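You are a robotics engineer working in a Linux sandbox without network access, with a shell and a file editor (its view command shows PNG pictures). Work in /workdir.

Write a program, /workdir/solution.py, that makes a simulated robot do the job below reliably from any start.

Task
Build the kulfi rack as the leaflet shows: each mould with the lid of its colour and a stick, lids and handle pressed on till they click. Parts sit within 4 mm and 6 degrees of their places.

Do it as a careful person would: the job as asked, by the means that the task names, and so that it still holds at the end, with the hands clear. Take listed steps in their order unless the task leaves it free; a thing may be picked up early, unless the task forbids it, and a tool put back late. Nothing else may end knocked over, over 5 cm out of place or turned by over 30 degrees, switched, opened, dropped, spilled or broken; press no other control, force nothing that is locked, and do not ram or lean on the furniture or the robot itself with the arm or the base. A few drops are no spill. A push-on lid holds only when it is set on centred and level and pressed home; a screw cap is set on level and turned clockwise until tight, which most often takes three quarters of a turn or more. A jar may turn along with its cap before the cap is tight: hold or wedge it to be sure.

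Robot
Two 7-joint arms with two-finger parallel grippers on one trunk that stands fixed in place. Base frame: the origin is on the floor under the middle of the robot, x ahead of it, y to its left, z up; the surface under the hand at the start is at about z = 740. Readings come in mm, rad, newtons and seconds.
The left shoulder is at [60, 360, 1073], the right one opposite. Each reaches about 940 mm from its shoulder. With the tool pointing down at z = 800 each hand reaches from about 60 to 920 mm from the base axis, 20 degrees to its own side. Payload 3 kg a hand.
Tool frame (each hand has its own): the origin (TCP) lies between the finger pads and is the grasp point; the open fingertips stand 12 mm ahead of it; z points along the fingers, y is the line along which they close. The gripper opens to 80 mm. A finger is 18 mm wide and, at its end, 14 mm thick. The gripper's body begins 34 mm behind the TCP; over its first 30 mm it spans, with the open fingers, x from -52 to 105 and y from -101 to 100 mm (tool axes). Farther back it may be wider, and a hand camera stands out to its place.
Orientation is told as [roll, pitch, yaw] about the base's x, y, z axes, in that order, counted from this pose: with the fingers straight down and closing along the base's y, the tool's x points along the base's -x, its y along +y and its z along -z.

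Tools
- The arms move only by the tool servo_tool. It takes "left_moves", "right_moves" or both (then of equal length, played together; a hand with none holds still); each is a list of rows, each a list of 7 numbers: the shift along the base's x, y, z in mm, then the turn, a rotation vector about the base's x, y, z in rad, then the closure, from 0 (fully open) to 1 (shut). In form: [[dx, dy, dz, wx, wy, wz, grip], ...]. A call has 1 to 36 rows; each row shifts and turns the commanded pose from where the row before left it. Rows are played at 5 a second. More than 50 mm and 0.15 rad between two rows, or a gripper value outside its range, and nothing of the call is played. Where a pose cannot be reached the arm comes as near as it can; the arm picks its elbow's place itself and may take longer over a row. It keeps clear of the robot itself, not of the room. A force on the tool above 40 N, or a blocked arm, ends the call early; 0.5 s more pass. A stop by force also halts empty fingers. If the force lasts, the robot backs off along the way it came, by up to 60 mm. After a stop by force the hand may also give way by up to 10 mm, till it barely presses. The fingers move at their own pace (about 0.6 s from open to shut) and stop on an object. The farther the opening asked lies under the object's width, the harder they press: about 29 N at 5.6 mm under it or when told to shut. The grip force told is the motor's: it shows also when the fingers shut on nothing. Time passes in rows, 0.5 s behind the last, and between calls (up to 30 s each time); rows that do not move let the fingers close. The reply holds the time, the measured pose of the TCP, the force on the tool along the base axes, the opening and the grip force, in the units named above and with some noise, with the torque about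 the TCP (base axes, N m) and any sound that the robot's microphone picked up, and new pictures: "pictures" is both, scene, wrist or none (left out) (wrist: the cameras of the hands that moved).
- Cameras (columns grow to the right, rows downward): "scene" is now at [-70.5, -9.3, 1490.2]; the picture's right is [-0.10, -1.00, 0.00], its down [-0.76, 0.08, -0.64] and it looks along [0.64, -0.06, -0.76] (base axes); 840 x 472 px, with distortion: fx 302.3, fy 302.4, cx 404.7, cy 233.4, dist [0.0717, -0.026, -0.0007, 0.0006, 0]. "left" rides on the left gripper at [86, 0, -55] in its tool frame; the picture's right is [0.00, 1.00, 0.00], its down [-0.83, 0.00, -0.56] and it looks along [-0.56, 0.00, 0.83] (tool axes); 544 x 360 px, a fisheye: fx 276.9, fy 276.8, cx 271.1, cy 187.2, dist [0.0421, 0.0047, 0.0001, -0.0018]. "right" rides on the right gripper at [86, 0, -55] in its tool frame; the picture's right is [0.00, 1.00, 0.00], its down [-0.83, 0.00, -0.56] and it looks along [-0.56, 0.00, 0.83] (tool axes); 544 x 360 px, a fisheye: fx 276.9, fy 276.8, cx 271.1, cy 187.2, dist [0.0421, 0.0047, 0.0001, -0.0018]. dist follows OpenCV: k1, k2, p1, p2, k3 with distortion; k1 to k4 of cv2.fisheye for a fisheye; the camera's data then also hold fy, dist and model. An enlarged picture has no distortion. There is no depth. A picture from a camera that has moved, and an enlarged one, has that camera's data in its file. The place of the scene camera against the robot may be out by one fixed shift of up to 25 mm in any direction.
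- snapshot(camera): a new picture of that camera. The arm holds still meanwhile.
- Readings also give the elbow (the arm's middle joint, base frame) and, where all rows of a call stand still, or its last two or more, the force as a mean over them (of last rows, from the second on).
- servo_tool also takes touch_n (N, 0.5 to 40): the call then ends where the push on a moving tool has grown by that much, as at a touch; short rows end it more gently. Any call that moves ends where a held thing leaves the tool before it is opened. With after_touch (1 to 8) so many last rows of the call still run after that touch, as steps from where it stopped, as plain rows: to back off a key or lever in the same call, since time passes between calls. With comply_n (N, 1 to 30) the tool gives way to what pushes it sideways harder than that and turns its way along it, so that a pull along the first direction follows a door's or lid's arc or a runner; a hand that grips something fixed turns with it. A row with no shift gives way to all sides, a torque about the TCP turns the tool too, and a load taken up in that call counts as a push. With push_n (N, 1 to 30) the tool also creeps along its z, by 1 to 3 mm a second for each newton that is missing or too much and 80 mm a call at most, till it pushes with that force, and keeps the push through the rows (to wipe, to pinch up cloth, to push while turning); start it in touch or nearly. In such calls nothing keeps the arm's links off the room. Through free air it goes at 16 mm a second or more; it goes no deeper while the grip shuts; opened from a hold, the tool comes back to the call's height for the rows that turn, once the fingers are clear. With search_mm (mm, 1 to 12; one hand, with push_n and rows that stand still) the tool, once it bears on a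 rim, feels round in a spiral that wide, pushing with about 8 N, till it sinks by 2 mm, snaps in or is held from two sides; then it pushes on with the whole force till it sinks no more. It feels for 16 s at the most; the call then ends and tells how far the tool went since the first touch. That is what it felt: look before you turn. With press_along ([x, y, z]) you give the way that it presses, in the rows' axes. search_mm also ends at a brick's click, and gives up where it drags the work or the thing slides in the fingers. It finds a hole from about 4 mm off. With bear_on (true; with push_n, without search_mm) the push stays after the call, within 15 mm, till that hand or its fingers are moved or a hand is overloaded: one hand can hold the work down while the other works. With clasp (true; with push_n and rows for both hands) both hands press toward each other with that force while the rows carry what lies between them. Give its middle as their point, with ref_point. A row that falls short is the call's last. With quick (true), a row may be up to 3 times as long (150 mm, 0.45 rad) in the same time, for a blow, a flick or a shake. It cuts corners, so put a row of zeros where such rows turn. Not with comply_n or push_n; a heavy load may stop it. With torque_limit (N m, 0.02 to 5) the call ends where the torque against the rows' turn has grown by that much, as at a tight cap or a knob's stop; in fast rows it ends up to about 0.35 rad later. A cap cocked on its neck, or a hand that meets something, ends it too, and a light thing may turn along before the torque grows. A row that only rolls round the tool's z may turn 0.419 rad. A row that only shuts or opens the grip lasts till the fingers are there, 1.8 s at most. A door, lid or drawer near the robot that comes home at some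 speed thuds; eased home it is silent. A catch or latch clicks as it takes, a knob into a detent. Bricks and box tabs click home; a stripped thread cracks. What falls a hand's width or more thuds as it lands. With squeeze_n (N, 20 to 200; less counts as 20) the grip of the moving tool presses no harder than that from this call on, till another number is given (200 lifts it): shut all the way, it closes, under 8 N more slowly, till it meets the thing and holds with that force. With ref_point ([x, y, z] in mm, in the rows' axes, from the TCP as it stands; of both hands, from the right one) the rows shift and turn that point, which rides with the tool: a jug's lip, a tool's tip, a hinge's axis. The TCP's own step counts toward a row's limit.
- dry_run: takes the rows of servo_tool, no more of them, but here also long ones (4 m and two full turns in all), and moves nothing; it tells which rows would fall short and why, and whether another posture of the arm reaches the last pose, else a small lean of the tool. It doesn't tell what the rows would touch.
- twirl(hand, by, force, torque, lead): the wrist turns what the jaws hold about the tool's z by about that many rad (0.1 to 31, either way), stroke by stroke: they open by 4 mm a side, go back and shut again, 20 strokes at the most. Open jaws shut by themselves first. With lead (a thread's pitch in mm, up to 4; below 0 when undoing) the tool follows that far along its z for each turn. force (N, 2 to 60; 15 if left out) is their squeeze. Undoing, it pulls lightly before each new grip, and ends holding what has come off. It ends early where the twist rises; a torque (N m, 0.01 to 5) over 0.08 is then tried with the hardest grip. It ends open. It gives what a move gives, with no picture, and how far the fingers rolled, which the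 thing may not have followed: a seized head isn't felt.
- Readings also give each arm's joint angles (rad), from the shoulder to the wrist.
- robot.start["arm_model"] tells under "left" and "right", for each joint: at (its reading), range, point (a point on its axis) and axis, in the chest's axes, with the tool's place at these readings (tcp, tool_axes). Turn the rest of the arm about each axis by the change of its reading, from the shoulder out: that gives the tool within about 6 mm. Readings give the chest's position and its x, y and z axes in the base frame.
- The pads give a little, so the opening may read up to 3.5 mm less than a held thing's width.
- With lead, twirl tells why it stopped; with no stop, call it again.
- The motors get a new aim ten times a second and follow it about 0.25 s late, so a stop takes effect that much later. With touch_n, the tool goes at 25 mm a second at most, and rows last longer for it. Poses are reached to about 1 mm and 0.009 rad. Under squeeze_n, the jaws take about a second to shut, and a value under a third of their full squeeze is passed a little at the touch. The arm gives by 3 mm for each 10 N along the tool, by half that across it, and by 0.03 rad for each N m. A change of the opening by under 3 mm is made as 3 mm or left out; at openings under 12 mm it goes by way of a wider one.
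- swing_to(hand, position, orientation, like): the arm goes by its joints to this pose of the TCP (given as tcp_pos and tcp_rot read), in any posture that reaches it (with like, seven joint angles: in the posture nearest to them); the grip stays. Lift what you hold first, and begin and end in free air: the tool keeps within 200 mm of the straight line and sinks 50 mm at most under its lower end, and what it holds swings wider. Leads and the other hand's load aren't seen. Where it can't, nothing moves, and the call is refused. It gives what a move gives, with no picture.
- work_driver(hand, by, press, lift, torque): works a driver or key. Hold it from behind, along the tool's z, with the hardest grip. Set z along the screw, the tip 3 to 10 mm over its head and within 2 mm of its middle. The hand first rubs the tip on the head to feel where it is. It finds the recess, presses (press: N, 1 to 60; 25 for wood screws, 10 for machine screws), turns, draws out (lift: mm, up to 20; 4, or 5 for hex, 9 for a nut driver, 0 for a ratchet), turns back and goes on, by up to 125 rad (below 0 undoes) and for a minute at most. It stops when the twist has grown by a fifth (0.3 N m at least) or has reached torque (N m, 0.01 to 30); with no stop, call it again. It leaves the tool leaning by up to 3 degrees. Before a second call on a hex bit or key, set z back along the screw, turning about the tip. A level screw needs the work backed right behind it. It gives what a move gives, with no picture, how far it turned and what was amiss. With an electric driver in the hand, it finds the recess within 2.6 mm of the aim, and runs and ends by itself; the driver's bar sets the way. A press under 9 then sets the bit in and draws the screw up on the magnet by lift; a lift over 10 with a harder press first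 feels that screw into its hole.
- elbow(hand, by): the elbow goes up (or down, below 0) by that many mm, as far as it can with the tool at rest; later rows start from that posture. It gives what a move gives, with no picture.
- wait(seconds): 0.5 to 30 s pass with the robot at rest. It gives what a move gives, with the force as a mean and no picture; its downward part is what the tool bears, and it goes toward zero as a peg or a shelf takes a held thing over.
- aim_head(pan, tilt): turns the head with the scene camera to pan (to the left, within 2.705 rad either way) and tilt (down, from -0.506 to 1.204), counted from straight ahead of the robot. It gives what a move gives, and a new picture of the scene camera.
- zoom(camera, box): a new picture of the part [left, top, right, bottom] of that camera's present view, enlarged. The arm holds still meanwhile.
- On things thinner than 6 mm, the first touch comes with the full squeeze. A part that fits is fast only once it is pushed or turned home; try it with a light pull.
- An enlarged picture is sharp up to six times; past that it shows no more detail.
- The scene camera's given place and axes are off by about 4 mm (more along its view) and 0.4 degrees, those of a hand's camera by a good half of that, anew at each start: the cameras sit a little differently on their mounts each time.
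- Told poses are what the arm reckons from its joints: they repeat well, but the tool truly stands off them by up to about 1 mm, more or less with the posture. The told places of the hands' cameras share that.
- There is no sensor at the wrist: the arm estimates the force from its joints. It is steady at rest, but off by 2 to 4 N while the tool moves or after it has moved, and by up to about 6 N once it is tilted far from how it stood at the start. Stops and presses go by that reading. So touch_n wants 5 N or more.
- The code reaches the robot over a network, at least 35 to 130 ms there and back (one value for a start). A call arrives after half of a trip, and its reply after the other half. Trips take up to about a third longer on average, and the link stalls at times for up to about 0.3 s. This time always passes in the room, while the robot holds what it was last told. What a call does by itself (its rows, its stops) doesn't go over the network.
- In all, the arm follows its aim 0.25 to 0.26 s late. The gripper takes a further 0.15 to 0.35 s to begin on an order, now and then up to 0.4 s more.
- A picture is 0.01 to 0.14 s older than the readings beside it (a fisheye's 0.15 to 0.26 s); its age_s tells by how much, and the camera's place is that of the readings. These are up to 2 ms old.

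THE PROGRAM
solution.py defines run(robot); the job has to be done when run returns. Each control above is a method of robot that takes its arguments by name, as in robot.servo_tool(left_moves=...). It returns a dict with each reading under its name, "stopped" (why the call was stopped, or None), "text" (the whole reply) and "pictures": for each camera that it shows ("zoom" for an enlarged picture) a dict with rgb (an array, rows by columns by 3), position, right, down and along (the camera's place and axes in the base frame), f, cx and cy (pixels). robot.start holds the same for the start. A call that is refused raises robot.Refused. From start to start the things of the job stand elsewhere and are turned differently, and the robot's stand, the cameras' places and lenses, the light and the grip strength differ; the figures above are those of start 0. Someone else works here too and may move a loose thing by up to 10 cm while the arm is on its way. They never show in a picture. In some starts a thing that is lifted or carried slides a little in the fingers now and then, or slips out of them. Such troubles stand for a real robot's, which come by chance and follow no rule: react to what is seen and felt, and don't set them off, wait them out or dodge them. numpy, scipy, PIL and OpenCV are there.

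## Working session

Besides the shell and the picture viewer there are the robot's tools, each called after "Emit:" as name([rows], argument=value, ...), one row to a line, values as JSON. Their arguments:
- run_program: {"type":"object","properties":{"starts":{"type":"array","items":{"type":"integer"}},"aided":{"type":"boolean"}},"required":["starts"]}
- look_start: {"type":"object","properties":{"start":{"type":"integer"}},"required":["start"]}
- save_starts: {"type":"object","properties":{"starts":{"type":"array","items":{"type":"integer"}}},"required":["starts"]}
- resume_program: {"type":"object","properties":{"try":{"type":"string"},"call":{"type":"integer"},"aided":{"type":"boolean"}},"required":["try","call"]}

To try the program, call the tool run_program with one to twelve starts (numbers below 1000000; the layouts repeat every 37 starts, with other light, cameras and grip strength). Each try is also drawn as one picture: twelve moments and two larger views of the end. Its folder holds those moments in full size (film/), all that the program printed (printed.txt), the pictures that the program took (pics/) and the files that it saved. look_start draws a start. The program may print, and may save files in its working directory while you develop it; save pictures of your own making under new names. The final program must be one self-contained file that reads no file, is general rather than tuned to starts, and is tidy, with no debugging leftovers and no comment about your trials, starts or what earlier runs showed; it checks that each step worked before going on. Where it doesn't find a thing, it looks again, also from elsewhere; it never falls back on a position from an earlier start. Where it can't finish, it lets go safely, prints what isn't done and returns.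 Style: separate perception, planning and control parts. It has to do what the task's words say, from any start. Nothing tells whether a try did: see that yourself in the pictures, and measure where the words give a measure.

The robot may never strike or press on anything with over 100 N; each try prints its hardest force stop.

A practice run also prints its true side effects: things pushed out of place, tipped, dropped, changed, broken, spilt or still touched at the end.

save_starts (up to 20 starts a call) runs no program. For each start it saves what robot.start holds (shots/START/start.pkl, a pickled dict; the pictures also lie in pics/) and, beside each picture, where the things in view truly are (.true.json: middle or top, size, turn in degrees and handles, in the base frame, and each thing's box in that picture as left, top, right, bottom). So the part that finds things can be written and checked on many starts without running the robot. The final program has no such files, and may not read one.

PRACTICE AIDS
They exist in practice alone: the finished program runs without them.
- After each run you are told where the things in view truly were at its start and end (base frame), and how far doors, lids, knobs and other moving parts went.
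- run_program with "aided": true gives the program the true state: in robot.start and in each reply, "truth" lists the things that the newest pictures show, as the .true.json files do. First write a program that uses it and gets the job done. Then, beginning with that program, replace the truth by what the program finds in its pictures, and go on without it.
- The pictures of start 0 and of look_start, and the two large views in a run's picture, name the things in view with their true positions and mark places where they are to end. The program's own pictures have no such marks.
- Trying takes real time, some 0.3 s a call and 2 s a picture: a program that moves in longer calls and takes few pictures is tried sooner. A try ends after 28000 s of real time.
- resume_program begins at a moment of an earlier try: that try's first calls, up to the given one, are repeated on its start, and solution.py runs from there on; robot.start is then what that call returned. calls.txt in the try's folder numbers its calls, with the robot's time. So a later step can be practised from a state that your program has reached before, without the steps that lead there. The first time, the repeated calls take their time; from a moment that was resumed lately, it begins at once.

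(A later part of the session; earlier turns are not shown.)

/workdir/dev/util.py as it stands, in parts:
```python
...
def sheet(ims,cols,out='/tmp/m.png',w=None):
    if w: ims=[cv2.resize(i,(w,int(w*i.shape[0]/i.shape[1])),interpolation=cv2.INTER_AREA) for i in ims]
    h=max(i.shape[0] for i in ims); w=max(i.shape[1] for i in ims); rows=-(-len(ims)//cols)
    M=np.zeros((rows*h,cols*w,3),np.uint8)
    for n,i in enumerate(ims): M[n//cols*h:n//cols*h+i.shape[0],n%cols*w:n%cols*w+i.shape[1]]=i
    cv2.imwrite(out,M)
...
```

Emit:
run_program(starts=[6,7,8,9,10,13,15,16,17,18,19,20], aided=true)

```text
start 6: the program ran to its end; ended at 443 s after 209 calls; force stops 0; side effects: ku stick1 is still touched; picture: runs/018_start6/film.png
truly, at the start (base frame, mm): kulfi rack base middle [612.0, -49.0, 753.0], turned -131.0 degrees; rack post middle [477.0, -225.0, 782.0], turned -129.0 degrees; rack post middle [432.0, -280.0, 782.0], turned -129.0 degrees; holed deck middle [505.0, 57.0, 762.0], turned -131.0 degrees; orange kulfi mould middle [616.0, -179.0, 782.0], turned -55.0 degrees; bamboo stick middle [520.0, -236.0, 810.0], turned -129.0 degrees; green kulfi mould middle [924.0, 88.0, 782.0], turned 15.0 degrees; bamboo stick middle [497.0, -264.0, 810.0], turned -129.0 degrees; pink kulfi mould middle [765.0, 214.0, 782.0], turned 75.0 degrees; bamboo stick middle [474.0, -292.0, 810.0], turned -129.0 degrees; purple kulfi mould middle [683.0, 161.0, 782.0], turned 9.0 degrees; bamboo stick middle [451.0, -320.0, 810.0], turned -129.0 degrees; orange mould lid middle [319.0, -183.0, 749.0], turned 79.0 degrees; green mould lid middle [355.0, -105.0, 749.0], turned -67.0 degrees; pink mould lid middle [439.0, -157.0, 749.0],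 turned 26.0 degrees; purple mould lid middle [591.0, -350.0, 749.0], turned -60.0 degrees
truly, at the end (base frame, mm): kulfi rack base middle [612.0, -49.0, 753.0], turned -131.0 degrees; rack post middle [692.0, 43.0, 784.0], turned -16.0 degrees; rack post middle [533.0, -142.0, 784.0], turned -136.0 degrees; holed deck middle [612.0, -50.0, 800.0], turned 50.0 degrees; orange kulfi mould middle [665.0, 11.0, 792.0], turned -49.0 degrees; bamboo stick middle [626.0, -316.0, 812.0], turned -105.0 degrees; green kulfi mould middle [630.0, -29.0, 792.0], turned 90.0 degrees; bamboo stick middle [616.0, -352.0, 812.0], turned -106.0 degrees; pink kulfi mould middle [594.0, -70.0, 792.0], turned 44.0 degrees; bamboo stick middle [607.0, -386.0, 812.0], turned -105.0 degrees; purple kulfi mould middle [560.0, -111.0, 792.0], turned 10.0 degrees; bamboo stick middle [597.0, -420.0, 812.0], turned -105.0 degrees; orange mould lid middle [319.0, -183.0, 749.0], turned 79.0 degrees; green mould lid middle [355.0, -105.0, 749.0], turned -67.0 degrees; pink mould lid middle [439.0, -157.0, 749.0], turned 26.0 degrees; purple mould lid middle [638.0, -370.0, 749.0], turned -61.0 degrees
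  443 ** failed: ['green lid', 'handle', 'orange lid', 'pink lid', 'purple lid', 'stick 1', 'stick 2', 'stick 3', 'stick 4']

start 7: the program ran to its end; ended at 417 s after 200 calls; force stops 0; side effects: none; picture: runs/018_start7/film.png
truly, at the start (base frame, mm): kulfi rack base middle [654.0, -75.0, 753.0], turned -140.0 degrees; rack post middle [615.0, -314.0, 782.0], turned -128.0 degrees; rack post middle [570.0, -371.0, 782.0], turned -128.0 degrees; holed deck middle [540.0, 3.0, 762.0], turned -135.0 degrees; orange kulfi mould middle [658.0, 170.0, 782.0], turned 38.0 degrees; bamboo stick middle [657.0, -325.0, 810.0], turned -128.0 degrees; green kulfi mould middle [802.0, 170.0, 782.0], turned -34.0 degrees; bamboo stick middle [635.0, -353.0, 810.0], turned -128.0 degrees; pink kulfi mould middle [749.0, 123.0, 782.0], turned -70.0 degrees; bamboo stick middle [613.0, -382.0, 810.0], turned -128.0 degrees; purple kulfi mould middle [799.0, 45.0, 782.0], turned -46.0 degrees; bamboo stick middle [591.0, -410.0, 810.0], turned -128.0 degrees; orange mould lid middle [334.0, -208.0, 749.0], turned -162.0 degrees; green mould lid middle [384.0, -122.0, 749.0], turned 56.0 degrees; pink mould lid middle [495.0, -299.0, 749.0], turned -16.0 degrees; purple mould lid middle [481.0, -195.0, 749.0], turned -130.0 degrees
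truly, at the end (base frame, mm): kulfi rack base middle [654.0, -75.0, 753.0], turned -140.0 degrees; rack post middle [747.0, 2.0, 784.0], turned 7.0 degrees; rack post middle [560.0, -154.0, 784.0], turned -31.0 degrees; holed deck middle [653.0, -76.0, 800.0], turned 40.0 degrees; orange kulfi mould middle [715.0, -24.0, 792.0], turned 99.0 degrees; bamboo stick middle [657.0, -325.0, 810.0], turned -128.0 degrees; green kulfi mould middle [673.0, -59.0, 792.0], turned 150.0 degrees; bamboo stick middle [635.0, -353.0, 810.0], turned -128.0 degrees; pink kulfi mould middle [633.0, -92.0, 792.0], turned -65.0 degrees; bamboo stick middle [613.0, -382.0, 810.0], turned -128.0 degrees; purple kulfi mould middle [590.0, -126.0, 792.0], turned 47.0 degrees; bamboo stick middle [591.0, -410.0, 810.0], turned -128.0 degrees; orange mould lid middle [334.0, -208.0, 749.0], turned -162.0 degrees; green mould lid middle [384.0, -123.0, 749.0], turned 56.0 degrees; pink mould lid middle [508.0, -312.0, 749.0], turned -17.0 degrees; purple mould lid middle [481.0, -195.0, 749.0], turned -130.0 degrees
  417 ** failed: ['green lid', 'handle', 'orange lid', 'pink lid', 'purple lid', 'stick 1', 'stick 2', 'stick 3', 'stick 4']

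start 8: the program ran to its end; ended at 657 s after 309 calls; force stops 1, the hardest at 42 N; side effects: none; picture: runs/018_start8/film.png
truly, at the start (base frame, mm): kulfi rack base middle [650.0, -83.0, 753.0], turned -132.0 degrees; rack post middle [525.0, -267.0, 782.0], turned -135.0 degrees; rack post middle [474.0, -317.0, 782.0], turned -135.0 degrees; holed deck middle [560.0, 27.0, 762.0], turned -134.0 degrees; orange kulfi mould middle [712.0, 149.0, 782.0], turned -174.0 degrees; bamboo stick middle [566.0, -282.0, 810.0], turned -135.0 degrees; green kulfi mould middle [765.0, 60.0, 782.0], turned -44.0 degrees; bamboo stick middle [541.0, -308.0, 810.0], turned -135.0 degrees; pink kulfi mould middle [810.0, 196.0, 782.0], turned -61.0 degrees; bamboo stick middle [515.0, -333.0, 810.0], turned -135.0 degrees; purple kulfi mould middle [864.0, 107.0, 782.0], turned -69.0 degrees; bamboo stick middle [490.0, -359.0, 810.0], turned -135.0 degrees; orange mould lid middle [391.0, -282.0, 749.0], turned -105.0 degrees; green mould lid middle [350.0, -164.0, 749.0], turned -33.0 degrees; pink mould lid middle [586.0, -436.0, 749.0], turned -73.0 degrees; purple mould lid middle [452.0, -175.0, 749.0], turned 175.0 degrees
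truly, at the end (base frame, mm): kulfi rack base middle [650.0, -83.0, 753.0], turned -132.0 degrees; rack post middle [732.0, 7.0, 784.0], turned 22.0 degrees; rack post middle [567.0, -173.0, 784.0], turned -61.0 degrees; holed deck middle [650.0, -83.0, 800.0], turned 47.0 degrees; orange kulfi mould middle [706.0, -24.0, 792.0], turned 175.0 degrees; bamboo stick middle [705.0, -24.0, 817.0], turned -108.0 degrees; green kulfi mould middle [668.0, -63.0, 792.0], turned 25.0 degrees; bamboo stick middle [668.0, -64.0, 817.0], turned -101.0 degrees; pink kulfi mould middle [631.0, -102.0, 792.0], turned 15.0 degrees; bamboo stick middle [631.0, -103.0, 818.0], turned -113.0 degrees; purple kulfi mould middle [595.0, -142.0, 792.0], turned -2.0 degrees; bamboo stick middle [594.0, -142.0, 817.0], turned -113.0 degrees; orange mould lid middle [706.0, -24.0, 837.0], turned -96.0 degrees; green mould lid middle [668.0, -63.0, 837.0], turned -58.0 degrees; pink mould lid middle [631.0, -102.0, 837.0], turned -100.0 degrees; purple mould lid middle [595.0, -142.0, 837.0], turned -174.0 degrees
  657 ** failed: []

start 9: the program ran to its end; ended at 717 s after 313 calls; force stops 1, the hardest at 42 N; side effects: none; picture: runs/018_start9/film.png
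truly, at the start (base frame, mm): kulfi rack base middle [667.0, 35.0, 753.0], turned -135.0 degrees; rack post middle [546.0, -143.0, 782.0], turned -122.0 degrees; rack post middle [508.0, -204.0, 782.0], turned -122.0 degrees; holed deck middle [571.0, 134.0, 762.0], turned -136.0 degrees; orange kulfi mould middle [775.0, 216.0, 782.0], turned 131.0 degrees; bamboo stick middle [590.0, -149.0, 810.0], turned -122.0 degrees; green kulfi mould middle [769.0, 357.0, 782.0], turned 39.0 degrees; bamboo stick middle [571.0, -180.0, 810.0], turned -122.0 degrees; pink kulfi mould middle [884.0, 245.0, 782.0], turned -102.0 degrees; bamboo stick middle [552.0, -210.0, 810.0], turned -122.0 degrees; purple kulfi mould middle [684.0, -77.0, 782.0], turned -30.0 degrees; bamboo stick middle [533.0, -241.0, 810.0], turned -122.0 degrees; orange mould lid middle [354.0, -83.0, 749.0], turned -164.0 degrees; green mould lid middle [500.0, -64.0, 749.0], turned -55.0 degrees; pink mould lid middle [433.0, -110.0, 749.0], turned 149.0 degrees; purple mould lid middle [682.0, -273.0, 749.0], turned 82.0 degrees
truly, at the end (base frame, mm): kulfi rack base middle [667.0, 35.0, 753.0], turned -135.0 degrees; rack post middle [753.0, 121.0, 784.0], turned 135.0 degrees; rack post middle [581.0, -52.0, 784.0], turned 21.0 degrees; holed deck middle [668.0, 34.0, 800.0], turned 45.0 degrees; orange kulfi mould middle [725.0, 91.0, 792.0], turned 145.0 degrees; bamboo stick middle [725.0, 92.0, 817.0], turned -96.0 degrees; green kulfi mould middle [687.0, 55.0, 792.0], turned 113.0 degrees; bamboo stick middle [687.0, 54.0, 817.0], turned -113.0 degrees; pink kulfi mould middle [648.0, 15.0, 792.0], turned -12.0 degrees; bamboo stick middle [648.0, 15.0, 817.0], turned -98.0 degrees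; purple kulfi mould middle [611.0, -23.0, 792.0], turned -8.0 degrees; bamboo stick middle [611.0, -24.0, 818.0], turned -97.0 degrees; orange mould lid middle [725.0, 91.0, 837.0], turned 178.0 degrees; green mould lid middle [687.0, 55.0, 837.0], turned -46.0 degrees; pink mould lid middle [648.0, 15.0, 837.0], turned 142.0 degrees; purple mould lid middle [611.0, -23.0, 837.0], turned 59.0 degrees
  716 ** failed: []

start 10: the program ran to its end; ended at 647 s after 303 calls; force stops 0; side effects: none; picture: runs/018_start10/film.png
truly, at the start (base frame, mm): kulfi rack base middle [635.0, -169.0, 753.0], turned -127.0 degrees; rack post middle [568.0, -382.0, 782.0], turned -129.0 degrees; rack post middle [522.0, -438.0, 782.0], turned -129.0 degrees; holed deck middle [523.0, 4.0, 762.0], turned -131.0 degrees; orange kulfi mould middle [775.0, 33.0, 782.0], turned 176.0 degrees; bamboo stick middle [610.0, -394.0, 810.0], turned -129.0 degrees; green kulfi mould middle [699.0, 151.0, 782.0], turned -85.0 degrees; bamboo stick middle [587.0, -421.0, 810.0], turned -129.0 degrees; pink kulfi mould middle [800.0, 132.0, 782.0], turned 131.0 degrees; bamboo stick middle [564.0, -449.0, 810.0], turned -129.0 degrees; purple kulfi mould middle [830.0, -17.0, 782.0], turned -3.0 degrees; bamboo stick middle [542.0, -477.0, 810.0], turned -129.0 degrees; orange mould lid middle [302.0, -273.0, 749.0], turned -135.0 degrees; green mould lid middle [329.0, -175.0, 749.0], turned 10.0 degrees; pink mould lid middle [435.0, -312.0, 749.0], turned -142.0 degrees; purple mould lid middle [436.0, -170.0, 749.0], turned -41.0 degrees
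truly, at the end (base frame, mm): kulfi rack base middle [635.0, -169.0, 753.0], turned -127.0 degrees; rack post middle [709.0, -72.0, 784.0], turned -36.0 degrees; rack post middle [562.0, -266.0, 784.0], turned -84.0 degrees; holed deck middle [636.0, -169.0, 800.0], turned -127.0 degrees; orange kulfi mould middle [685.0, -104.0, 792.0], turned -146.0 degrees; bamboo stick middle [684.0, -104.0, 817.0], turned -120.0 degrees; green kulfi mould middle [653.0, -148.0, 792.0], turned -66.0 degrees; bamboo stick middle [653.0, -149.0, 817.0], turned -98.0 degrees; pink kulfi mould middle [620.0, -190.0, 792.0], turned 69.0 degrees; bamboo stick middle [620.0, -191.0, 817.0], turned -95.0 degrees; purple kulfi mould middle [585.0, -233.0, 792.0], turned 25.0 degrees; bamboo stick middle [585.0, -234.0, 818.0], turned -102.0 degrees; orange mould lid middle [685.0, -104.0, 837.0], turned -121.0 degrees; green mould lid middle [653.0, -148.0, 837.0], turned 3.0 degrees; pink mould lid middle [620.0, -190.0, 837.0], turned -142.0 degrees; purple mould lid middle [585.0, -233.0, 837.0], turned -71.0 degrees
  647 ** failed: ['handle']

start 13: the program ran to its end; ended at 14 s after 7 calls; force stops 0; side effects: none; picture: runs/018_start13/film.png
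truly, at the start (base frame, mm): kulfi rack base middle [529.0, -21.0, 753.0], turned -95.0 degrees; rack post middle [568.0, -228.0, 782.0], turned -93.0 degrees; rack post middle [564.0, -300.0, 782.0], turned -93.0 degrees; holed deck middle [354.0, -59.0, 762.0], turned -88.0 degrees; orange kulfi mould middle [472.0, 176.0, 782.0], turned -135.0 degrees; bamboo stick middle [609.0, -212.0, 810.0], turned -93.0 degrees; green kulfi mould middle [409.0, 250.0, 782.0], turned -80.0 degrees; bamboo stick middle [607.0, -248.0, 810.0], turned -93.0 degrees; pink kulfi mould middle [566.0, 298.0, 782.0], turned 7.0 degrees; bamboo stick middle [605.0, -284.0, 810.0], turned -93.0 degrees; purple kulfi mould middle [382.0, 161.0, 782.0], turned -72.0 degrees; bamboo stick middle [604.0, -320.0, 810.0], turned -93.0 degrees; orange mould lid middle [448.0, -303.0, 749.0], turned -93.0 degrees; green mould lid middle [351.0, -283.0, 749.0], turned 176.0 degrees; pink mould lid middle [762.0, -226.0, 749.0], turned 56.0 degrees; purple mould lid middle [486.0, -213.0, 749.0], turned -87.0 degrees
truly, at the end (base frame, mm): kulfi rack base middle [529.0, -21.0, 753.0], turned -95.0 degrees; rack post middle [568.0, -228.0, 782.0], turned -93.0 degrees; rack post middle [564.0, -300.0, 782.0], turned -93.0 degrees; holed deck middle [354.0, -59.0, 762.0], turned -88.0 degrees; orange kulfi mould middle [472.0, 176.0, 782.0], turned -135.0 degrees; bamboo stick middle [609.0, -212.0, 810.0], turned -93.0 degrees; green kulfi mould middle [409.0, 250.0, 782.0], turned -80.0 degrees; bamboo stick middle [607.0, -248.0, 810.0], turned -93.0 degrees; pink kulfi mould middle [566.0, 298.0, 782.0], turned 7.0 degrees; bamboo stick middle [605.0, -284.0, 810.0], turned -93.0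 degrees; purple kulfi mould middle [382.0, 161.0, 782.0], turned -72.0 degrees; bamboo stick middle [604.0, -320.0, 810.0], turned -93.0 degrees; orange mould lid middle [448.0, -303.0, 749.0], turned -93.0 degrees; green mould lid middle [351.0, -283.0, 749.0], turned 176.0 degrees; pink mould lid middle [762.0, -226.0, 749.0], turned 56.0 degrees; purple mould lid middle [486.0, -213.0, 749.0], turned -87.0 degrees
ine 996, in move
    stopped = self.play(self.legs(corners, step) + [corners[-1]])
  File "solution.py", line 974, in play
    reply = self.robot.servo_tool(**{self.side + "_moves": self.rows(chunk)}, **options)
  File "solution.py", line 1373, in call
    out = getattr(s.r, name)(**k); STATE["n"] += 1; STATE["t"] = out.get("time_s", STATE["t"])
           ~~~~~~~~~~~~^^
Refused: row 9 steps farther than a row can; nothing moved

    out = getattr(s.r, name)(**k); STATE["n"] += 1; STATE["t"] = out.get("time_s", STATE["t"])

start 15: the program ran to its end; ended at 659 s after 302 calls; force stops 1, the hardest at 43 N; side effects: none; picture: runs/018_start15/film.png
truly, at the start (base frame, mm): kulfi rack base middle [643.0, -28.0, 753.0], turned -135.0 degrees; rack post middle [519.0, -198.0, 782.0], turned -129.0 degrees; rack post middle [473.0, -254.0, 782.0], turned -129.0 degrees; holed deck middle [535.0, 80.0, 762.0], turned -135.0 degrees; orange kulfi mould middle [791.0, 89.0, 782.0], turned 70.0 degrees; bamboo stick middle [561.0, -210.0, 810.0], turned -129.0 degrees; green kulfi mould middle [750.0, 216.0, 782.0], turned 91.0 degrees; bamboo stick middle [538.0, -238.0, 810.0], turned -129.0 degrees; pink kulfi mould middle [890.0, 182.0, 782.0], turned -101.0 degrees; bamboo stick middle [516.0, -266.0, 810.0], turned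 -129.0 degrees; purple kulfi mould middle [657.0, 211.0, 782.0], turned -43.0 degrees; bamboo stick middle [493.0, -293.0, 810.0], turned -129.0 degrees; orange mould lid middle [362.0, -122.0, 749.0], turned -76.0 degrees; green mould lid middle [388.0, -37.0, 749.0], turned 45.0 degrees; pink mould lid middle [550.0, -353.0, 749.0], turned -88.0 degrees; purple mould lid middle [475.0, -127.0, 749.0], turned -173.0 degrees
truly, at the end (base frame, mm): kulfi rack base middle [643.0, -28.0, 753.0], turned -135.0 degrees; rack post middle [730.0, 58.0, 784.0], turned -10.0 degrees; rack post middle [557.0, -115.0, 784.0], turned -121.0 degrees; holed deck middle [644.0, -28.0, 800.0], turned 45.0 degrees; orange kulfi mould middle [702.0, 29.0, 792.0], turned 69.0 degrees; bamboo stick middle [702.0, 29.0, 817.0], turned -119.0 degrees; green kulfi mould middle [663.0, -8.0, 792.0], turned 61.0 degrees; bamboo stick middle [663.0, -9.0, 818.0], turned -109.0 degrees; pink kulfi mould middle [625.0, -46.0, 792.0], turned -30.0 degrees; bamboo stick middle [516.0, -266.0, 810.0], turned -129.0 degrees; purple kulfi mould middle [586.0, -85.0, 792.0], turned -75.0 degrees; bamboo stick middle [626.0, -47.0, 817.0], turned -110.0 degrees; orange mould lid middle [702.0, 29.0, 837.0], turned -105.0 degrees; green mould lid middle [663.0, -8.0, 837.0], turned 48.0 degrees; pink mould lid middle [625.0, -46.0, 837.0], turned -36.0 degrees; purple mould lid middle [586.0, -85.0, 837.0], turned -167.0 degrees
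  659 ** failed: ['stick 4']

start 16: the program ran to its end; ended at 655 s after 312 calls; force stops 0; side effects: none; picture: runs/018_start16/film.png
truly, at the start (base frame, mm): kulfi rack base middle [575.0, 28.0, 753.0], turned -91.0 degrees; rack post middle [701.0, -165.0, 782.0], turned -102.0 degrees; rack post middle [685.0, -235.0, 782.0], turned -102.0 degrees; holed deck middle [434.0, 44.0, 762.0], turned -85.0 degrees; orange kulfi mould middle [660.0, 95.0, 782.0], turned 11.0 degrees; bamboo stick middle [743.0, -156.0, 810.0], turned -102.0 degrees; green kulfi mould middle [500.0, 246.0, 782.0], turned 41.0 degrees; bamboo stick middle [736.0, -191.0, 810.0], turned -102.0 degrees; pink kulfi mould middle [565.0, 350.0, 782.0], turned 96.0 degrees; bamboo stick middle [728.0, -226.0, 810.0], turned -102.0 degrees; purple kulfi mould middle [638.0, 271.0, 782.0], turned 104.0 degrees; bamboo stick middle [721.0, -262.0, 810.0], turned -102.0 degrees; orange mould lid middle [421.0, -274.0, 749.0], turned -87.0 degrees; green mould lid middle [431.0, -197.0, 749.0], turned 21.0 degrees; pink mould lid middle [600.0, -173.0, 749.0], turned -102.0 degrees; purple mould lid middle [524.0, -166.0, 749.0], turned -81.0 degrees
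truly, at the end (base frame, mm): kulfi rack base middle [575.0, 28.0, 753.0], turned -91.0 degrees; rack post middle [577.0, 150.0, 784.0], turned 120.0 degrees; rack post middle [573.0, -94.0, 784.0], turned -15.0 degrees; holed deck middle [575.0, 29.0, 800.0], turned 89.0 degrees; orange kulfi mould middle [576.0, 109.0, 792.0], turned 18.0 degrees; bamboo stick middle [576.0, 108.0, 817.0], turned -76.0 degrees; green kulfi mould middle [574.0, 55.0, 792.0], turned -22.0 degrees; bamboo stick middle [574.0, 54.0, 817.0], turned -77.0 degrees; pink kulfi mould middle [573.0, 1.0, 792.0], turned 111.0 degrees; bamboo stick middle [573.0, 1.0, 817.0], turned -92.0 degrees; purple kulfi mould middle [573.0, -53.0, 792.0], turned 112.0 degrees; bamboo stick middle [572.0, -54.0, 818.0], turned -88.0 degrees; orange mould lid middle [576.0, 109.0, 837.0], turned -66.0 degrees; green mould lid middle [574.0, 55.0, 837.0], turned 26.0 degrees; pink mould lid middle [573.0, 1.0, 837.0], turned -141.0 degrees; purple mould lid middle [573.0, -53.0, 837.0], turned -103.0 degrees
  654 ** failed: []

start 17: the program ran to its end; ended at 130 s after 51 calls; force stops 0; side effects: none; picture: runs/018_start17/film.png
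truly, at the start (base frame, mm): kulfi rack base middle [649.0, 6.0, 753.0], turned -132.0 degrees; rack post middle [515.0, -196.0, 782.0], turned -138.0 degrees; rack post middle [462.0, -244.0, 782.0], turned -138.0 degrees; holed deck middle [532.0, 96.0, 762.0], turned -137.0 degrees; orange kulfi mould middle [823.0, 148.0, 782.0], turned 132.0 degrees; bamboo stick middle [555.0, -214.0, 810.0], turned -138.0 degrees; green kulfi mould middle [755.0, 227.0, 782.0], turned -21.0 degrees; bamboo stick middle [529.0, -238.0, 810.0], turned -138.0 degrees; pink kulfi mould middle [817.0, 265.0, 782.0], turned 159.0 degrees; bamboo stick middle [502.0, -262.0, 810.0], turned -138.0 degrees; purple kulfi mould middle [696.0, 275.0, 782.0], turned 71.0 degrees; bamboo stick middle [475.0, -286.0, 810.0], turned -138.0 degrees; orange mould lid middle [639.0, -305.0, 749.0], turned 64.0 degrees; green mould lid middle [363.0, -96.0, 749.0], turned -138.0 degrees; pink mould lid middle [412.0, -189.0, 749.0], turned -137.0 degrees; purple mould lid middle [470.0, -126.0, 749.0], turned -104.0 degrees
truly, at the end (base frame, mm): kulfi rack base middle [649.0, 6.0, 753.0], turned -132.0 degrees; rack post middle [637.0, -99.0, 752.0], turned 26.0 degrees; rack post middle [567.0, -85.0, 784.0], turned -46.0 degrees; holed deck middle [532.0, 96.0, 762.0], turned -137.0 degrees; orange kulfi mould middle [823.0, 148.0, 782.0], turned 132.0 degrees; bamboo stick middle [555.0, -214.0, 810.0], turned -138.0 degrees; green kulfi mould middle [755.0, 227.0, 782.0], turned -21.0 degrees; bamboo stick middle [528.0, -238.0, 810.0], turned -138.0 degrees; pink kulfi mould middle [817.0, 265.0, 782.0], turned 159.0 degrees; bamboo stick middle [501.0, -262.0, 810.0], turned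 -138.0 degrees; purple kulfi mould middle [696.0, 275.0, 782.0], turned 71.0 degrees; bamboo stick middle [474.0, -286.0, 810.0], turned -138.0 degrees; orange mould lid middle [639.0, -305.0, 749.0], turned 64.0 degrees; green mould lid middle [363.0, -96.0, 749.0], turned -138.0 degrees; pink mould lid middle [412.0, -189.0, 749.0], turned -137.0 degrees; purple mould lid middle [470.0, -126.0, 749.0], turned -104.0 degrees
  130 ** failed: ['deck', 'green lid', 'green mould', 'handle', 'orange lid', 'orange mould', 'pink lid', 'pink mould', 'post 1', 'purple lid', 'purpl

start 18: the program ran to its end; ended at 595 s after 271 calls; force stops 1, the hardest at 43 N; side effects: none; picture: runs/018_start18/film.png
truly, at the start (base frame, mm): kulfi rack base middle [665.0, 32.0, 753.0], turned -135.0 degrees; rack post middle [577.0, -185.0, 782.0], turned -147.0 degrees; rack post middle [517.0, -224.0, 782.0], turned -147.0 degrees; holed deck middle [555.0, 127.0, 762.0], turned -135.0 degrees; orange kulfi mould middle [712.0, 270.0, 782.0], turned -20.0 degrees; bamboo stick middle [614.0, -208.0, 810.0], turned -147.0 degrees; green kulfi mould middle [829.0, 300.0, 782.0], turned 60.0 degrees; bamboo stick middle [584.0, -228.0, 810.0], turned -147.0 degrees; pink kulfi mould middle [868.0, 125.0, 782.0], turned -49.0 degrees; bamboo stick middle [554.0, -248.0, 810.0], turned -147.0 degrees; purple kulfi mould middle [855.0, 210.0, 782.0], turned -111.0 degrees; bamboo stick middle [524.0, -267.0, 810.0], turned -147.0 degrees; orange mould lid middle [338.0, -76.0, 749.0], turned 86.0 degrees; green mould lid middle [521.0, -117.0, 749.0], turned -107.0 degrees; pink mould lid middle [400.0, -144.0, 749.0], turned -33.0 degrees; purple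 mould lid middle [792.0, 31.0, 749.0], turned 151.0 degrees
truly, at the end (base frame, mm): kulfi rack base middle [665.0, 32.0, 753.0], turned -135.0 degrees; rack post middle [751.0, 120.0, 784.0], turned -125.0 degrees; rack post middle [580.0, -55.0, 784.0], turned -46.0 degrees; holed deck middle [665.0, 33.0, 800.0], turned 45.0 degrees; orange kulfi mould middle [712.0, 269.0, 782.0], turned -20.0 degrees; bamboo stick middle [612.0, -208.0, 810.0], turned -146.0 degrees; green kulfi mould middle [685.0, 52.0, 792.0], turned 109.0 degrees; bamboo stick middle [685.0, 51.0, 817.0], turned -129.0 degrees; pink kulfi mould middle [647.0, 13.0, 792.0], turned 40.0 degrees; bamboo stick middle [647.0, 12.0, 817.0], turned -122.0 degrees; purple kulfi mould middle [609.0, -24.0, 792.0], turned -37.0 degrees; bamboo stick middle [609.0, -25.0, 817.0], turned -122.0 degrees; orange mould lid middle [338.0, -76.0, 749.0], turned 86.0 degrees; green mould lid middle [685.0, 52.0, 837.0], turned -96.0 degrees; pink mould lid middle [647.0, 13.0, 837.0], turned -62.0 degrees; purple mould lid middle [609.0, -24.0, 837.0], turned -132.0 degrees
  595 ** failed: ['orange lid', 'orange mould', 'stick 1']

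start 19: the program ran to its end; ended at 615 s after 283 calls; force stops 1, the hardest at 41 N; side effects: none; picture: runs/018_start19/film.png
truly, at the start (base frame, mm): kulfi rack base middle [691.0, -10.0, 753.0], turned -143.0 degrees; rack post middle [535.0, -153.0, 782.0], turned -140.0 degrees; rack post middle [480.0, -200.0, 782.0], turned -140.0 degrees; holed deck middle [566.0, 119.0, 762.0], turned -137.0 degrees; orange kulfi mould middle [869.0, 142.0, 782.0], turned -85.0 degrees; bamboo stick middle [574.0, -172.0, 810.0], turned -140.0 degrees; green kulfi mould middle [759.0, 197.0, 782.0], turned -149.0 degrees; bamboo stick middle [547.0, -195.0, 810.0], turned -140.0 degrees; pink kulfi mould middle [884.0, 240.0, 782.0], turned 116.0 degrees; bamboo stick middle [520.0, -219.0, 810.0], turned -140.0 degrees; purple kulfi mould middle [712.0, 258.0, 782.0], turned 52.0 degrees; bamboo stick middle [492.0, -242.0, 810.0], turned -140.0 degrees; orange mould lid middle [388.0, -99.0, 749.0], turned 35.0 degrees; green mould lid middle [437.0, -29.0, 749.0], turned -142.0 degrees; pink mould lid middle [430.0, -164.0, 749.0], turned -138.0 degrees; purple mould lid middle [470.0, -114.0, 749.0], turned -136.0 degrees
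truly, at the end (base frame, mm): kulfi rack base middle [691.0, -10.0, 753.0], turned -143.0 degrees; rack post middle [789.0, 63.0, 784.0], turned -37.0 degrees; rack post middle [594.0, -83.0, 784.0], turned -113.0 degrees; holed deck middle [692.0, -10.0, 800.0], turned 36.0 degrees; orange kulfi mould middle [756.0, 39.0, 792.0], turned -48.0 degrees; bamboo stick middle [756.0, 39.0, 817.0], turned -126.0 degrees; green kulfi mould middle [714.0, 6.0, 792.0], turned 176.0 degrees; bamboo stick middle [714.0, 6.0, 817.0], turned -146.0 degrees; pink kulfi mould middle [669.0, -26.0, 792.0], turned 124.0 degrees; bamboo stick middle [519.0, -219.0, 810.0], turned -140.0 degrees; purple kulfi mould middle [628.0, -58.0, 792.0], turned -26.0 degrees; bamboo stick middle [628.0, -59.0, 817.0], turned -122.0 degrees; orange mould lid middle [756.0, 39.0, 837.0], turned 55.0 degrees; green mould lid middle [714.0, 6.0, 837.0], turned -153.0 degrees; pink mould lid middle [430.0, -164.0, 749.0], turned -138.0 degrees; purple mould lid middle [628.0, -58.0, 837.0], turned -145.0 degrees
  614 ** failed: ['pink lid', 'stick 3']

start 20: the program ran to its end; ended at 12 s after 7 calls; force stops 0; side effects: none; picture: runs/018_start20/film.png
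truly, at the start (base frame, mm): kulfi rack base middle [489.0, 96.0, 753.0], turned -98.0 degrees; rack post middle [633.0, -146.0, 782.0], turned -90.0 degrees; rack post middle [632.0, -218.0, 782.0], turned -90.0 degrees; holed deck middle [298.0, 37.0, 762.0], turned -91.0 degrees; orange kulfi mould middle [373.0, 243.0, 782.0], turned -164.0 degrees; bamboo stick middle [673.0, -128.0, 810.0], turned -90.0 degrees; green kulfi mould middle [302.0, 262.0, 782.0], turned 80.0 degrees; bamboo stick middle [673.0, -164.0, 810.0], turned -90.0 degrees; pink kulfi mould middle [538.0, 366.0, 782.0], turned -168.0 degrees; bamboo stick middle [673.0, -200.0, 810.0], turned -90.0 degrees; purple kulfi mould middle [430.0, 328.0, 782.0], turned 96.0 degrees; bamboo stick middle [672.0, -236.0, 810.0], turned -90.0 degrees; orange mould lid middle [337.0, -243.0, 749.0], turned -87.0 degrees; green mould lid middle [303.0, -148.0, 749.0], turned -78.0 degrees; pink mould lid middle [451.0, -227.0, 749.0], turned -89.0 degrees; purple mould lid middle [511.0, -144.0, 749.0], turned 159.0 degrees
truly, at the end (base frame, mm): kulfi rack base middle [489.0, 96.0, 753.0], turned -98.0 degrees; rack post middle [633.0, -146.0, 782.0], turned -90.0 degrees; rack post middle [632.0, -218.0, 782.0], turned -90.0 degrees; holed deck middle [298.0, 37.0, 762.0], turned -91.0 degrees; orange kulfi mould middle [373.0, 243.0, 782.0], turned -164.0 degrees; bamboo stick middle [673.0, -128.0, 810.0], turned -90.0 degrees; green kulfi mould middle [302.0, 262.0, 782.0], turned 80.0 degrees; bamboo stick middle [673.0, -164.0, 810.0], turned -90.0 degrees; pink kulfi mould middle [538.0, 366.0, 782.0], turned -168.0 degrees; bamboo stick middle [673.0, -200.0, 810.0], turned -90.0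 degrees; purple kulfi mould middle [430.0, 328.0, 782.0], turned 96.0 degrees; bamboo stick middle [672.0, -236.0, 810.0], turned -90.0 degrees; orange mould lid middle [337.0, -243.0, 749.0], turned -87.0 degrees; green mould lid middle [303.0, -148.0, 749.0], turned -78.0 degrees; pink mould lid middle [451.0, -227.0, 749.0], turned -89.0 degrees; purple mould lid middle [511.0, -144.0, 749.0], turned 159.0 degrees
ine 996, in move
    stopped = self.play(self.legs(corners, step) + [corners[-1]])
  File "solution.py", line 974, in play
    reply = self.robot.servo_tool(**{self.side + "_moves": self.rows(chunk)}, **options)
  File "solution.py", line 1373, in call
    out = getattr(s.r, name)(**k); STATE["n"] += 1; STATE["t"] = out.get("time_s", STATE["t"])
           ~~~~~~~~~~~~^^
Refused: row 9 steps farther than a row can; nothing moved

    out = getattr(s.r, name)(**k); STATE["n"] += 1; STATE["t"] = out.get("time_s", STATE["t"])
```

```bash
cd /workdir; for s in 6 7 8 9 10 15 16 17 18 19; do echo == $s; grep "FAIL\|left the tool\|leant\|above 40\|blocked\|thud" runs/018_start$s/log.txt | cut -c1-230 | head -7; done
```

```text
== 6
  366 ** FAIL orange lid the right arm falls short of its goal
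  380 ** FAIL green lid the right arm falls short of its goal
  393 ** FAIL pink lid the right arm falls short of its goal
  404 ** FAIL purple lid the right arm falls short of its goal
  430    #197 l 8  [539.2  25.9 900.7] [  24.2    6.6 -127.9] F [ 0.3 -1.8  1.4] gap 0.0 stopped in row 8 (left hand): the held thing left the tool
  430 ** FAIL handle the left arm was stopped: stopped in row 8 (left hand): the held thing left the tool; the commanded pose is now the measured one
== 7
  361 ** FAIL orange lid the right arm falls short of its goal
  381 ** FAIL green lid the green lid is not where it was
  399 ** FAIL pink lid the pink mould is not where it was
  409 ** FAIL purple lid the right arm falls short of its goal
  412 ** FAIL handle the post 1 is not where it was
== 8
== 9
== 10
  637    #295 r 8  [557.4 -28.1 890.4] [-24.3 -13.   54.5] F [-1.2  1.8 -0.9] gap 0.0 stopped in row 5 (right hand): the held thing left the tool
  637 ** FAIL handle the right arm was stopped: stopped in row 5 (right hand): the held thing left the tool; the commanded pose is now the measured one
== 15
  579 ** FAIL stick 4 the fingers closed to 0 mm, not on the stick 4
== 16
== 17
   84 ** FAIL post 1 the post 1 is not where it was
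   85    #29 r 3  [607.8 -69.7 915. ] [-0.1 48.7 31.3] F [-0.2 -0.8 -2.3] gap 60.0 heard: thud
== 18
  222    #87 l 8  [711.9 270.4 856.9] [  0.1   0.1 -55.6] F [ 0.4 -1.3 -0.4] gap 31.9 stopped in row 6 (left hand): the held thing left the tool
  222 ** FAIL orange mould the left arm was stopped: stopped in row 6 (left hand): the held thing left the tool; the commanded pose is now the measured one
== 19
  431 ** FAIL pink lid the fingers met something on the way to the pink lid
```

```bash
cd /workdir; grep -B9 "FAIL orange lid" runs/018_start6/log.txt | cut -c1-250; echo; grep -B7 "FAIL post 1" runs/018_start17/log.txt | cut -c1-200; echo;  grep -B7 -A3 "FAIL handle" runs/018_start10/log.txt | cut -c1-200; echo; grep -B6 "FAIL pink lid" runs/018_start19/log.txt | cut -c1-200; grep  "stick . q" runs/018_start15/log.txt | cut -c1-120;
```

```text
  341 STEP orange lid
  341  plans ['r+14:3', 'r-14:3', 'r+21:3', 'l+0:4']
  349    #148 l 30  [ 310.   560.5 1150. ] [ 0.  -0.1 -0.2] F [ 0.1 -0.4  0.5] gap 62.0
  356    #149 r 36  [ 374.6 -325.1  947.8] [  0.    8.8 127.7] F [ 0.7 -0.8  0.2] gap 65.0 right hand out of reach, approached as far as the arm can: row 26 (row 26: the arm would meet the robot's body; short by 19.0 mm and 0.122 rad)
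  359    #150 r 9  [ 360.1 -303.6  921.3] [ -0.8   9.5 144.2] F [1.3 0.7 0.6] gap 65.0
  359  fit38 orange lid q0.56 d [ 0.7 -0.6  0. ] lean 0.0 dyaw 0.0 ERR [ 1.5 -0.7  0.6] tilt 0
  365    #152 r 30  [ 325.6 -193.6  796.6] [   0.9   13.3 -157. ] F [0.6 1.1 1.1] gap 65.0 right hand out of reach, approached as far as the arm can: row 24 (row 24: joint 3, 5 at its end (1 is at the shoulder); short by 7.0 mm and 0.035 rad)
  366    #153 r 5  [ 323.4 -190.3  794.1] [   1.6   13.3 -155. ] F [-0.3  1.5  0.2] gap 65.0 right hand out of reach, approached as far as the arm can: row 2 (row 2: joint 3, 5 at its end (1 is at the shoulder); short by 6.0 mm and 0.035 rad)
  366    #154 r 4  [ 323.1 -188.3  792.1] [   1.8   13.7 -154. ] F [-0.8 -0.1  1.8] gap 65.0 right hand out of reach, approached as far as the arm can: row 2 (row 2: joint 3, 5 at its end (1 is at the shoulder); short by 9.0 mm and 0.052 rad)
  366 ** FAIL orange lid the right arm falls short of its goal

   70    #21 r 2  [ 517.2 -196.8  787.7] [  0.2  49.  132. ] F [ 1.  -0.7 -0.1] gap 36.0
   72    #22 r 3  [ 517.1 -196.8  787.7] [  0.2  49.  132. ] F [ 1.3 -0.5  0.1] gap 18.0
   74    #23 r 8  [ 516.6 -196.6  835.3] [  0.2  49.  132. ] F [-0.6 -2.3 -1.2] gap 18.0
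   82    #24 r 36  [600.4 -81.6 915. ] [-0.2 49.  41.8] F [ 0.5 -0.8 -2.1] gap 18.0
   83    #25 r 36  [608.7 -70.7 915. ] [-0.1 48.8 32.3] F [-0.3  1.1 -1.3] gap 18.0 right hand out of reach, approached as far as the arm can: row 3 (row 3: the arm is stretched; short by 9.0 mm and 0
   84    #26 r 11  [607.8 -69.6 915. ] [-0.1 48.7 31.3] F [-0.1 -1.  -2.7] gap 18.0 right hand out of reach, approached as far as the arm can: row 2 (row 2: the arm is stretched; short by 3.0 mm and 0
   84  fit6 post 1 q0.00 d [0. 0. 0.] lean 0.4 dyaw 0.0 ERR [ 0.2 -1.4  0.3] tilt 0
   84 ** FAIL post 1 the post 1 is not where it was

  628    #289 r 21  [558.2 -26.9 961.9] [-24.4 -12.5  54.5] F [ 0.3  0.5 -0.4] gap 36.2
  628  fit72 handle q0.57 d [-0.2 -1.1 -0. ] lean 0.1 dyaw -0.3
  631    #291 r 8  [557.8 -28.  880.5] [-24.8 -13.1  54.6] F [0.5 2.2 0.6] gap 36.2
  633    #292 r 6 {'touch_n': 10} [557.6 -28.  852.4] [-24.8 -13.1  54.6] F [0.6 2.4 0. ] gap 36.2
  634    #293 r 2  [557.5 -28.  852.5] [-24.8 -13.1  54.6] F [0.6 2.4 0. ] gap 36.2
  635    #294 r 3  [557.6 -28.1 852.6] [-24.3 -12.9  54.5] F [0.6 2.2 0. ] gap 15.4
  637    #295 r 8  [557.4 -28.1 890.4] [-24.3 -13.   54.5] F [-1.2  1.8 -0.9] gap 0.0 stopped in row 5 (right hand): the held thing left the tool
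  637 ** FAIL handle the right arm was stopped: stopped in row 5 (right hand): the held thing left the tool; the commanded pose is now the measured one
  638    #297 r 3  [557.7 -28.3 890.3] [-24.3 -12.9  54.4] F [-0.6  1.7 -0.1] gap 60.2
  640    #298 r 4  [557.  -28.1 950. ] [-24.2 -12.9  54.4] F [-0.2  1.7  0. ] gap 60.2
  640 truth []

  422 STEP pink lid
  422  plans ['r-7:2', 'r+0:3', 'r+14:3', 'r+21:3']
  428    #184 r 16  [ 428.9 -164.6  814.9] [ 0.1 -7.3 10.8] F [0.6 0.1 1.9] gap 63.8
  428  fit46 pink lid q0.70 d [-0.7 -0.3  0.2] lean 0.1 dyaw -0.0 ERR [-1.4 -0.6  0.7] tilt 0
  430    #186 r 4  [ 428.5 -164.7  779.4] [ 0.1 -7.2 10.8] F [0.7 0.3 2.8] gap 63.8
  431    #187 r 6 {'touch_n': 10} [ 428.8 -164.9  759.7] [-0.1 -7.3 10.8] F [2.8 2.1 2.9] gap 63.8 stopped in row 6 (right hand): TOUCH
  431 ** FAIL pink lid the fingers met something on the way to the pink lid
  480  fit54 stick 1 q0.72 d [-4.4  3.4  0. ] lean 0.1 dyaw 0.0 ERR [-0.2 -2.4  0.4] tilt 0
  494  fit55 stick 1 q0.78 d [1.2 0.3 0.4] lean 0.5 dyaw -0.0 ERR [ 1.2 -1.2  0.2] tilt 0
  508  fit57 stick 1 q0.78 d [-0.6 -1.4 -0.3] lean 0.1 dyaw -0.0 ERR [ 0.7 -2.3  0.2] tilt 0
  513  fit58 stick 2 q0.86 d [-1.2  0.6 -0. ] lean 0.1 dyaw 0.0 ERR [ 0.3 -2.4  0.4] tilt 0
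  526  fit59 stick 2 q0.72 d [1.  0.8 0.4] lean 0.6 dyaw 0.0 ERR [ 0.5 -1.8  0.1] tilt 0
  538  fit61 stick 2 q0.76 d [-0.7 -0.2 -0. ] lean 0.0 dyaw 0.0 ERR [ 0.8 -2.  -0.5] tilt 1
  543  fit62 stick 3 q0.87 d [-21.  -29.4  -0. ] lean 0.2 dyaw -0.0 ERR [-0.1 -1.7  0.4] tilt 0
  556  fit63 stick 3 q0.79 d [ 0.7  0.2 -0.1] lean 0.9 dyaw -0.0 ERR [ 0.5 -1.8 -0. ] tilt 0
  569  fit65 stick 3 q0.80 d [-0.8 -1.1 -0.3] lean 0.2 dyaw -0.0 ERR [ 0.1 -2.2  0.2] tilt 0
  573  fit66 stick 4 q0.41 d [10.9 12.3 -0. ] lean 0.2 dyaw 0.0 ERR [-16.9 -13.3   0.5] tilt 0
```

```bash
cd /workdir/dev; cat > last.py <<'E'
# last.py run:n ... shows the n-th last wide pictures
from util import *
ims=[]
for a in sys.argv[1:]:
    r,pat,n=a.split(':'); p=sorted(glob.glob(f'/workdir/runs/{r}/pics/*{pat}*.png'))[int(n)]
    im=cv2.imread(p); im=cv2.resize(im,(500,int(500*im.shape[0]/im.shape[1])),interpolation=cv2.INTER_AREA)[:400]
    cv2.putText(im,r[4:]+' '+p.split('/')[-1],(3,14),0,0.5,(0,255,255),1); ims.append(im)
sheet(ims,3)
E
python3 last.py 018_start6:left:-2 018_start6:left:-1 018_start10:right:-2 018_start10:right:-1 018_start17:zoom:6 018_start17:zoom:7; ls ../runs/018_start17/pics | grep png | tr '\n' ' '
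```

```text
000_left.png 000_right.png 000_scene.png 004_scene.png 005_zoom.png 006_zoom.png 007_zoom.png 010_right.png 011_zoom.png 013_zoom.png 016_zoom.png 020_zoom.png 023_zoom.png 034_zoom.png 035_right.png 038_right.png 041_zoom.png 051_zoom.png 058_zoom.png 062_scene.png 063_zoom.png 
```

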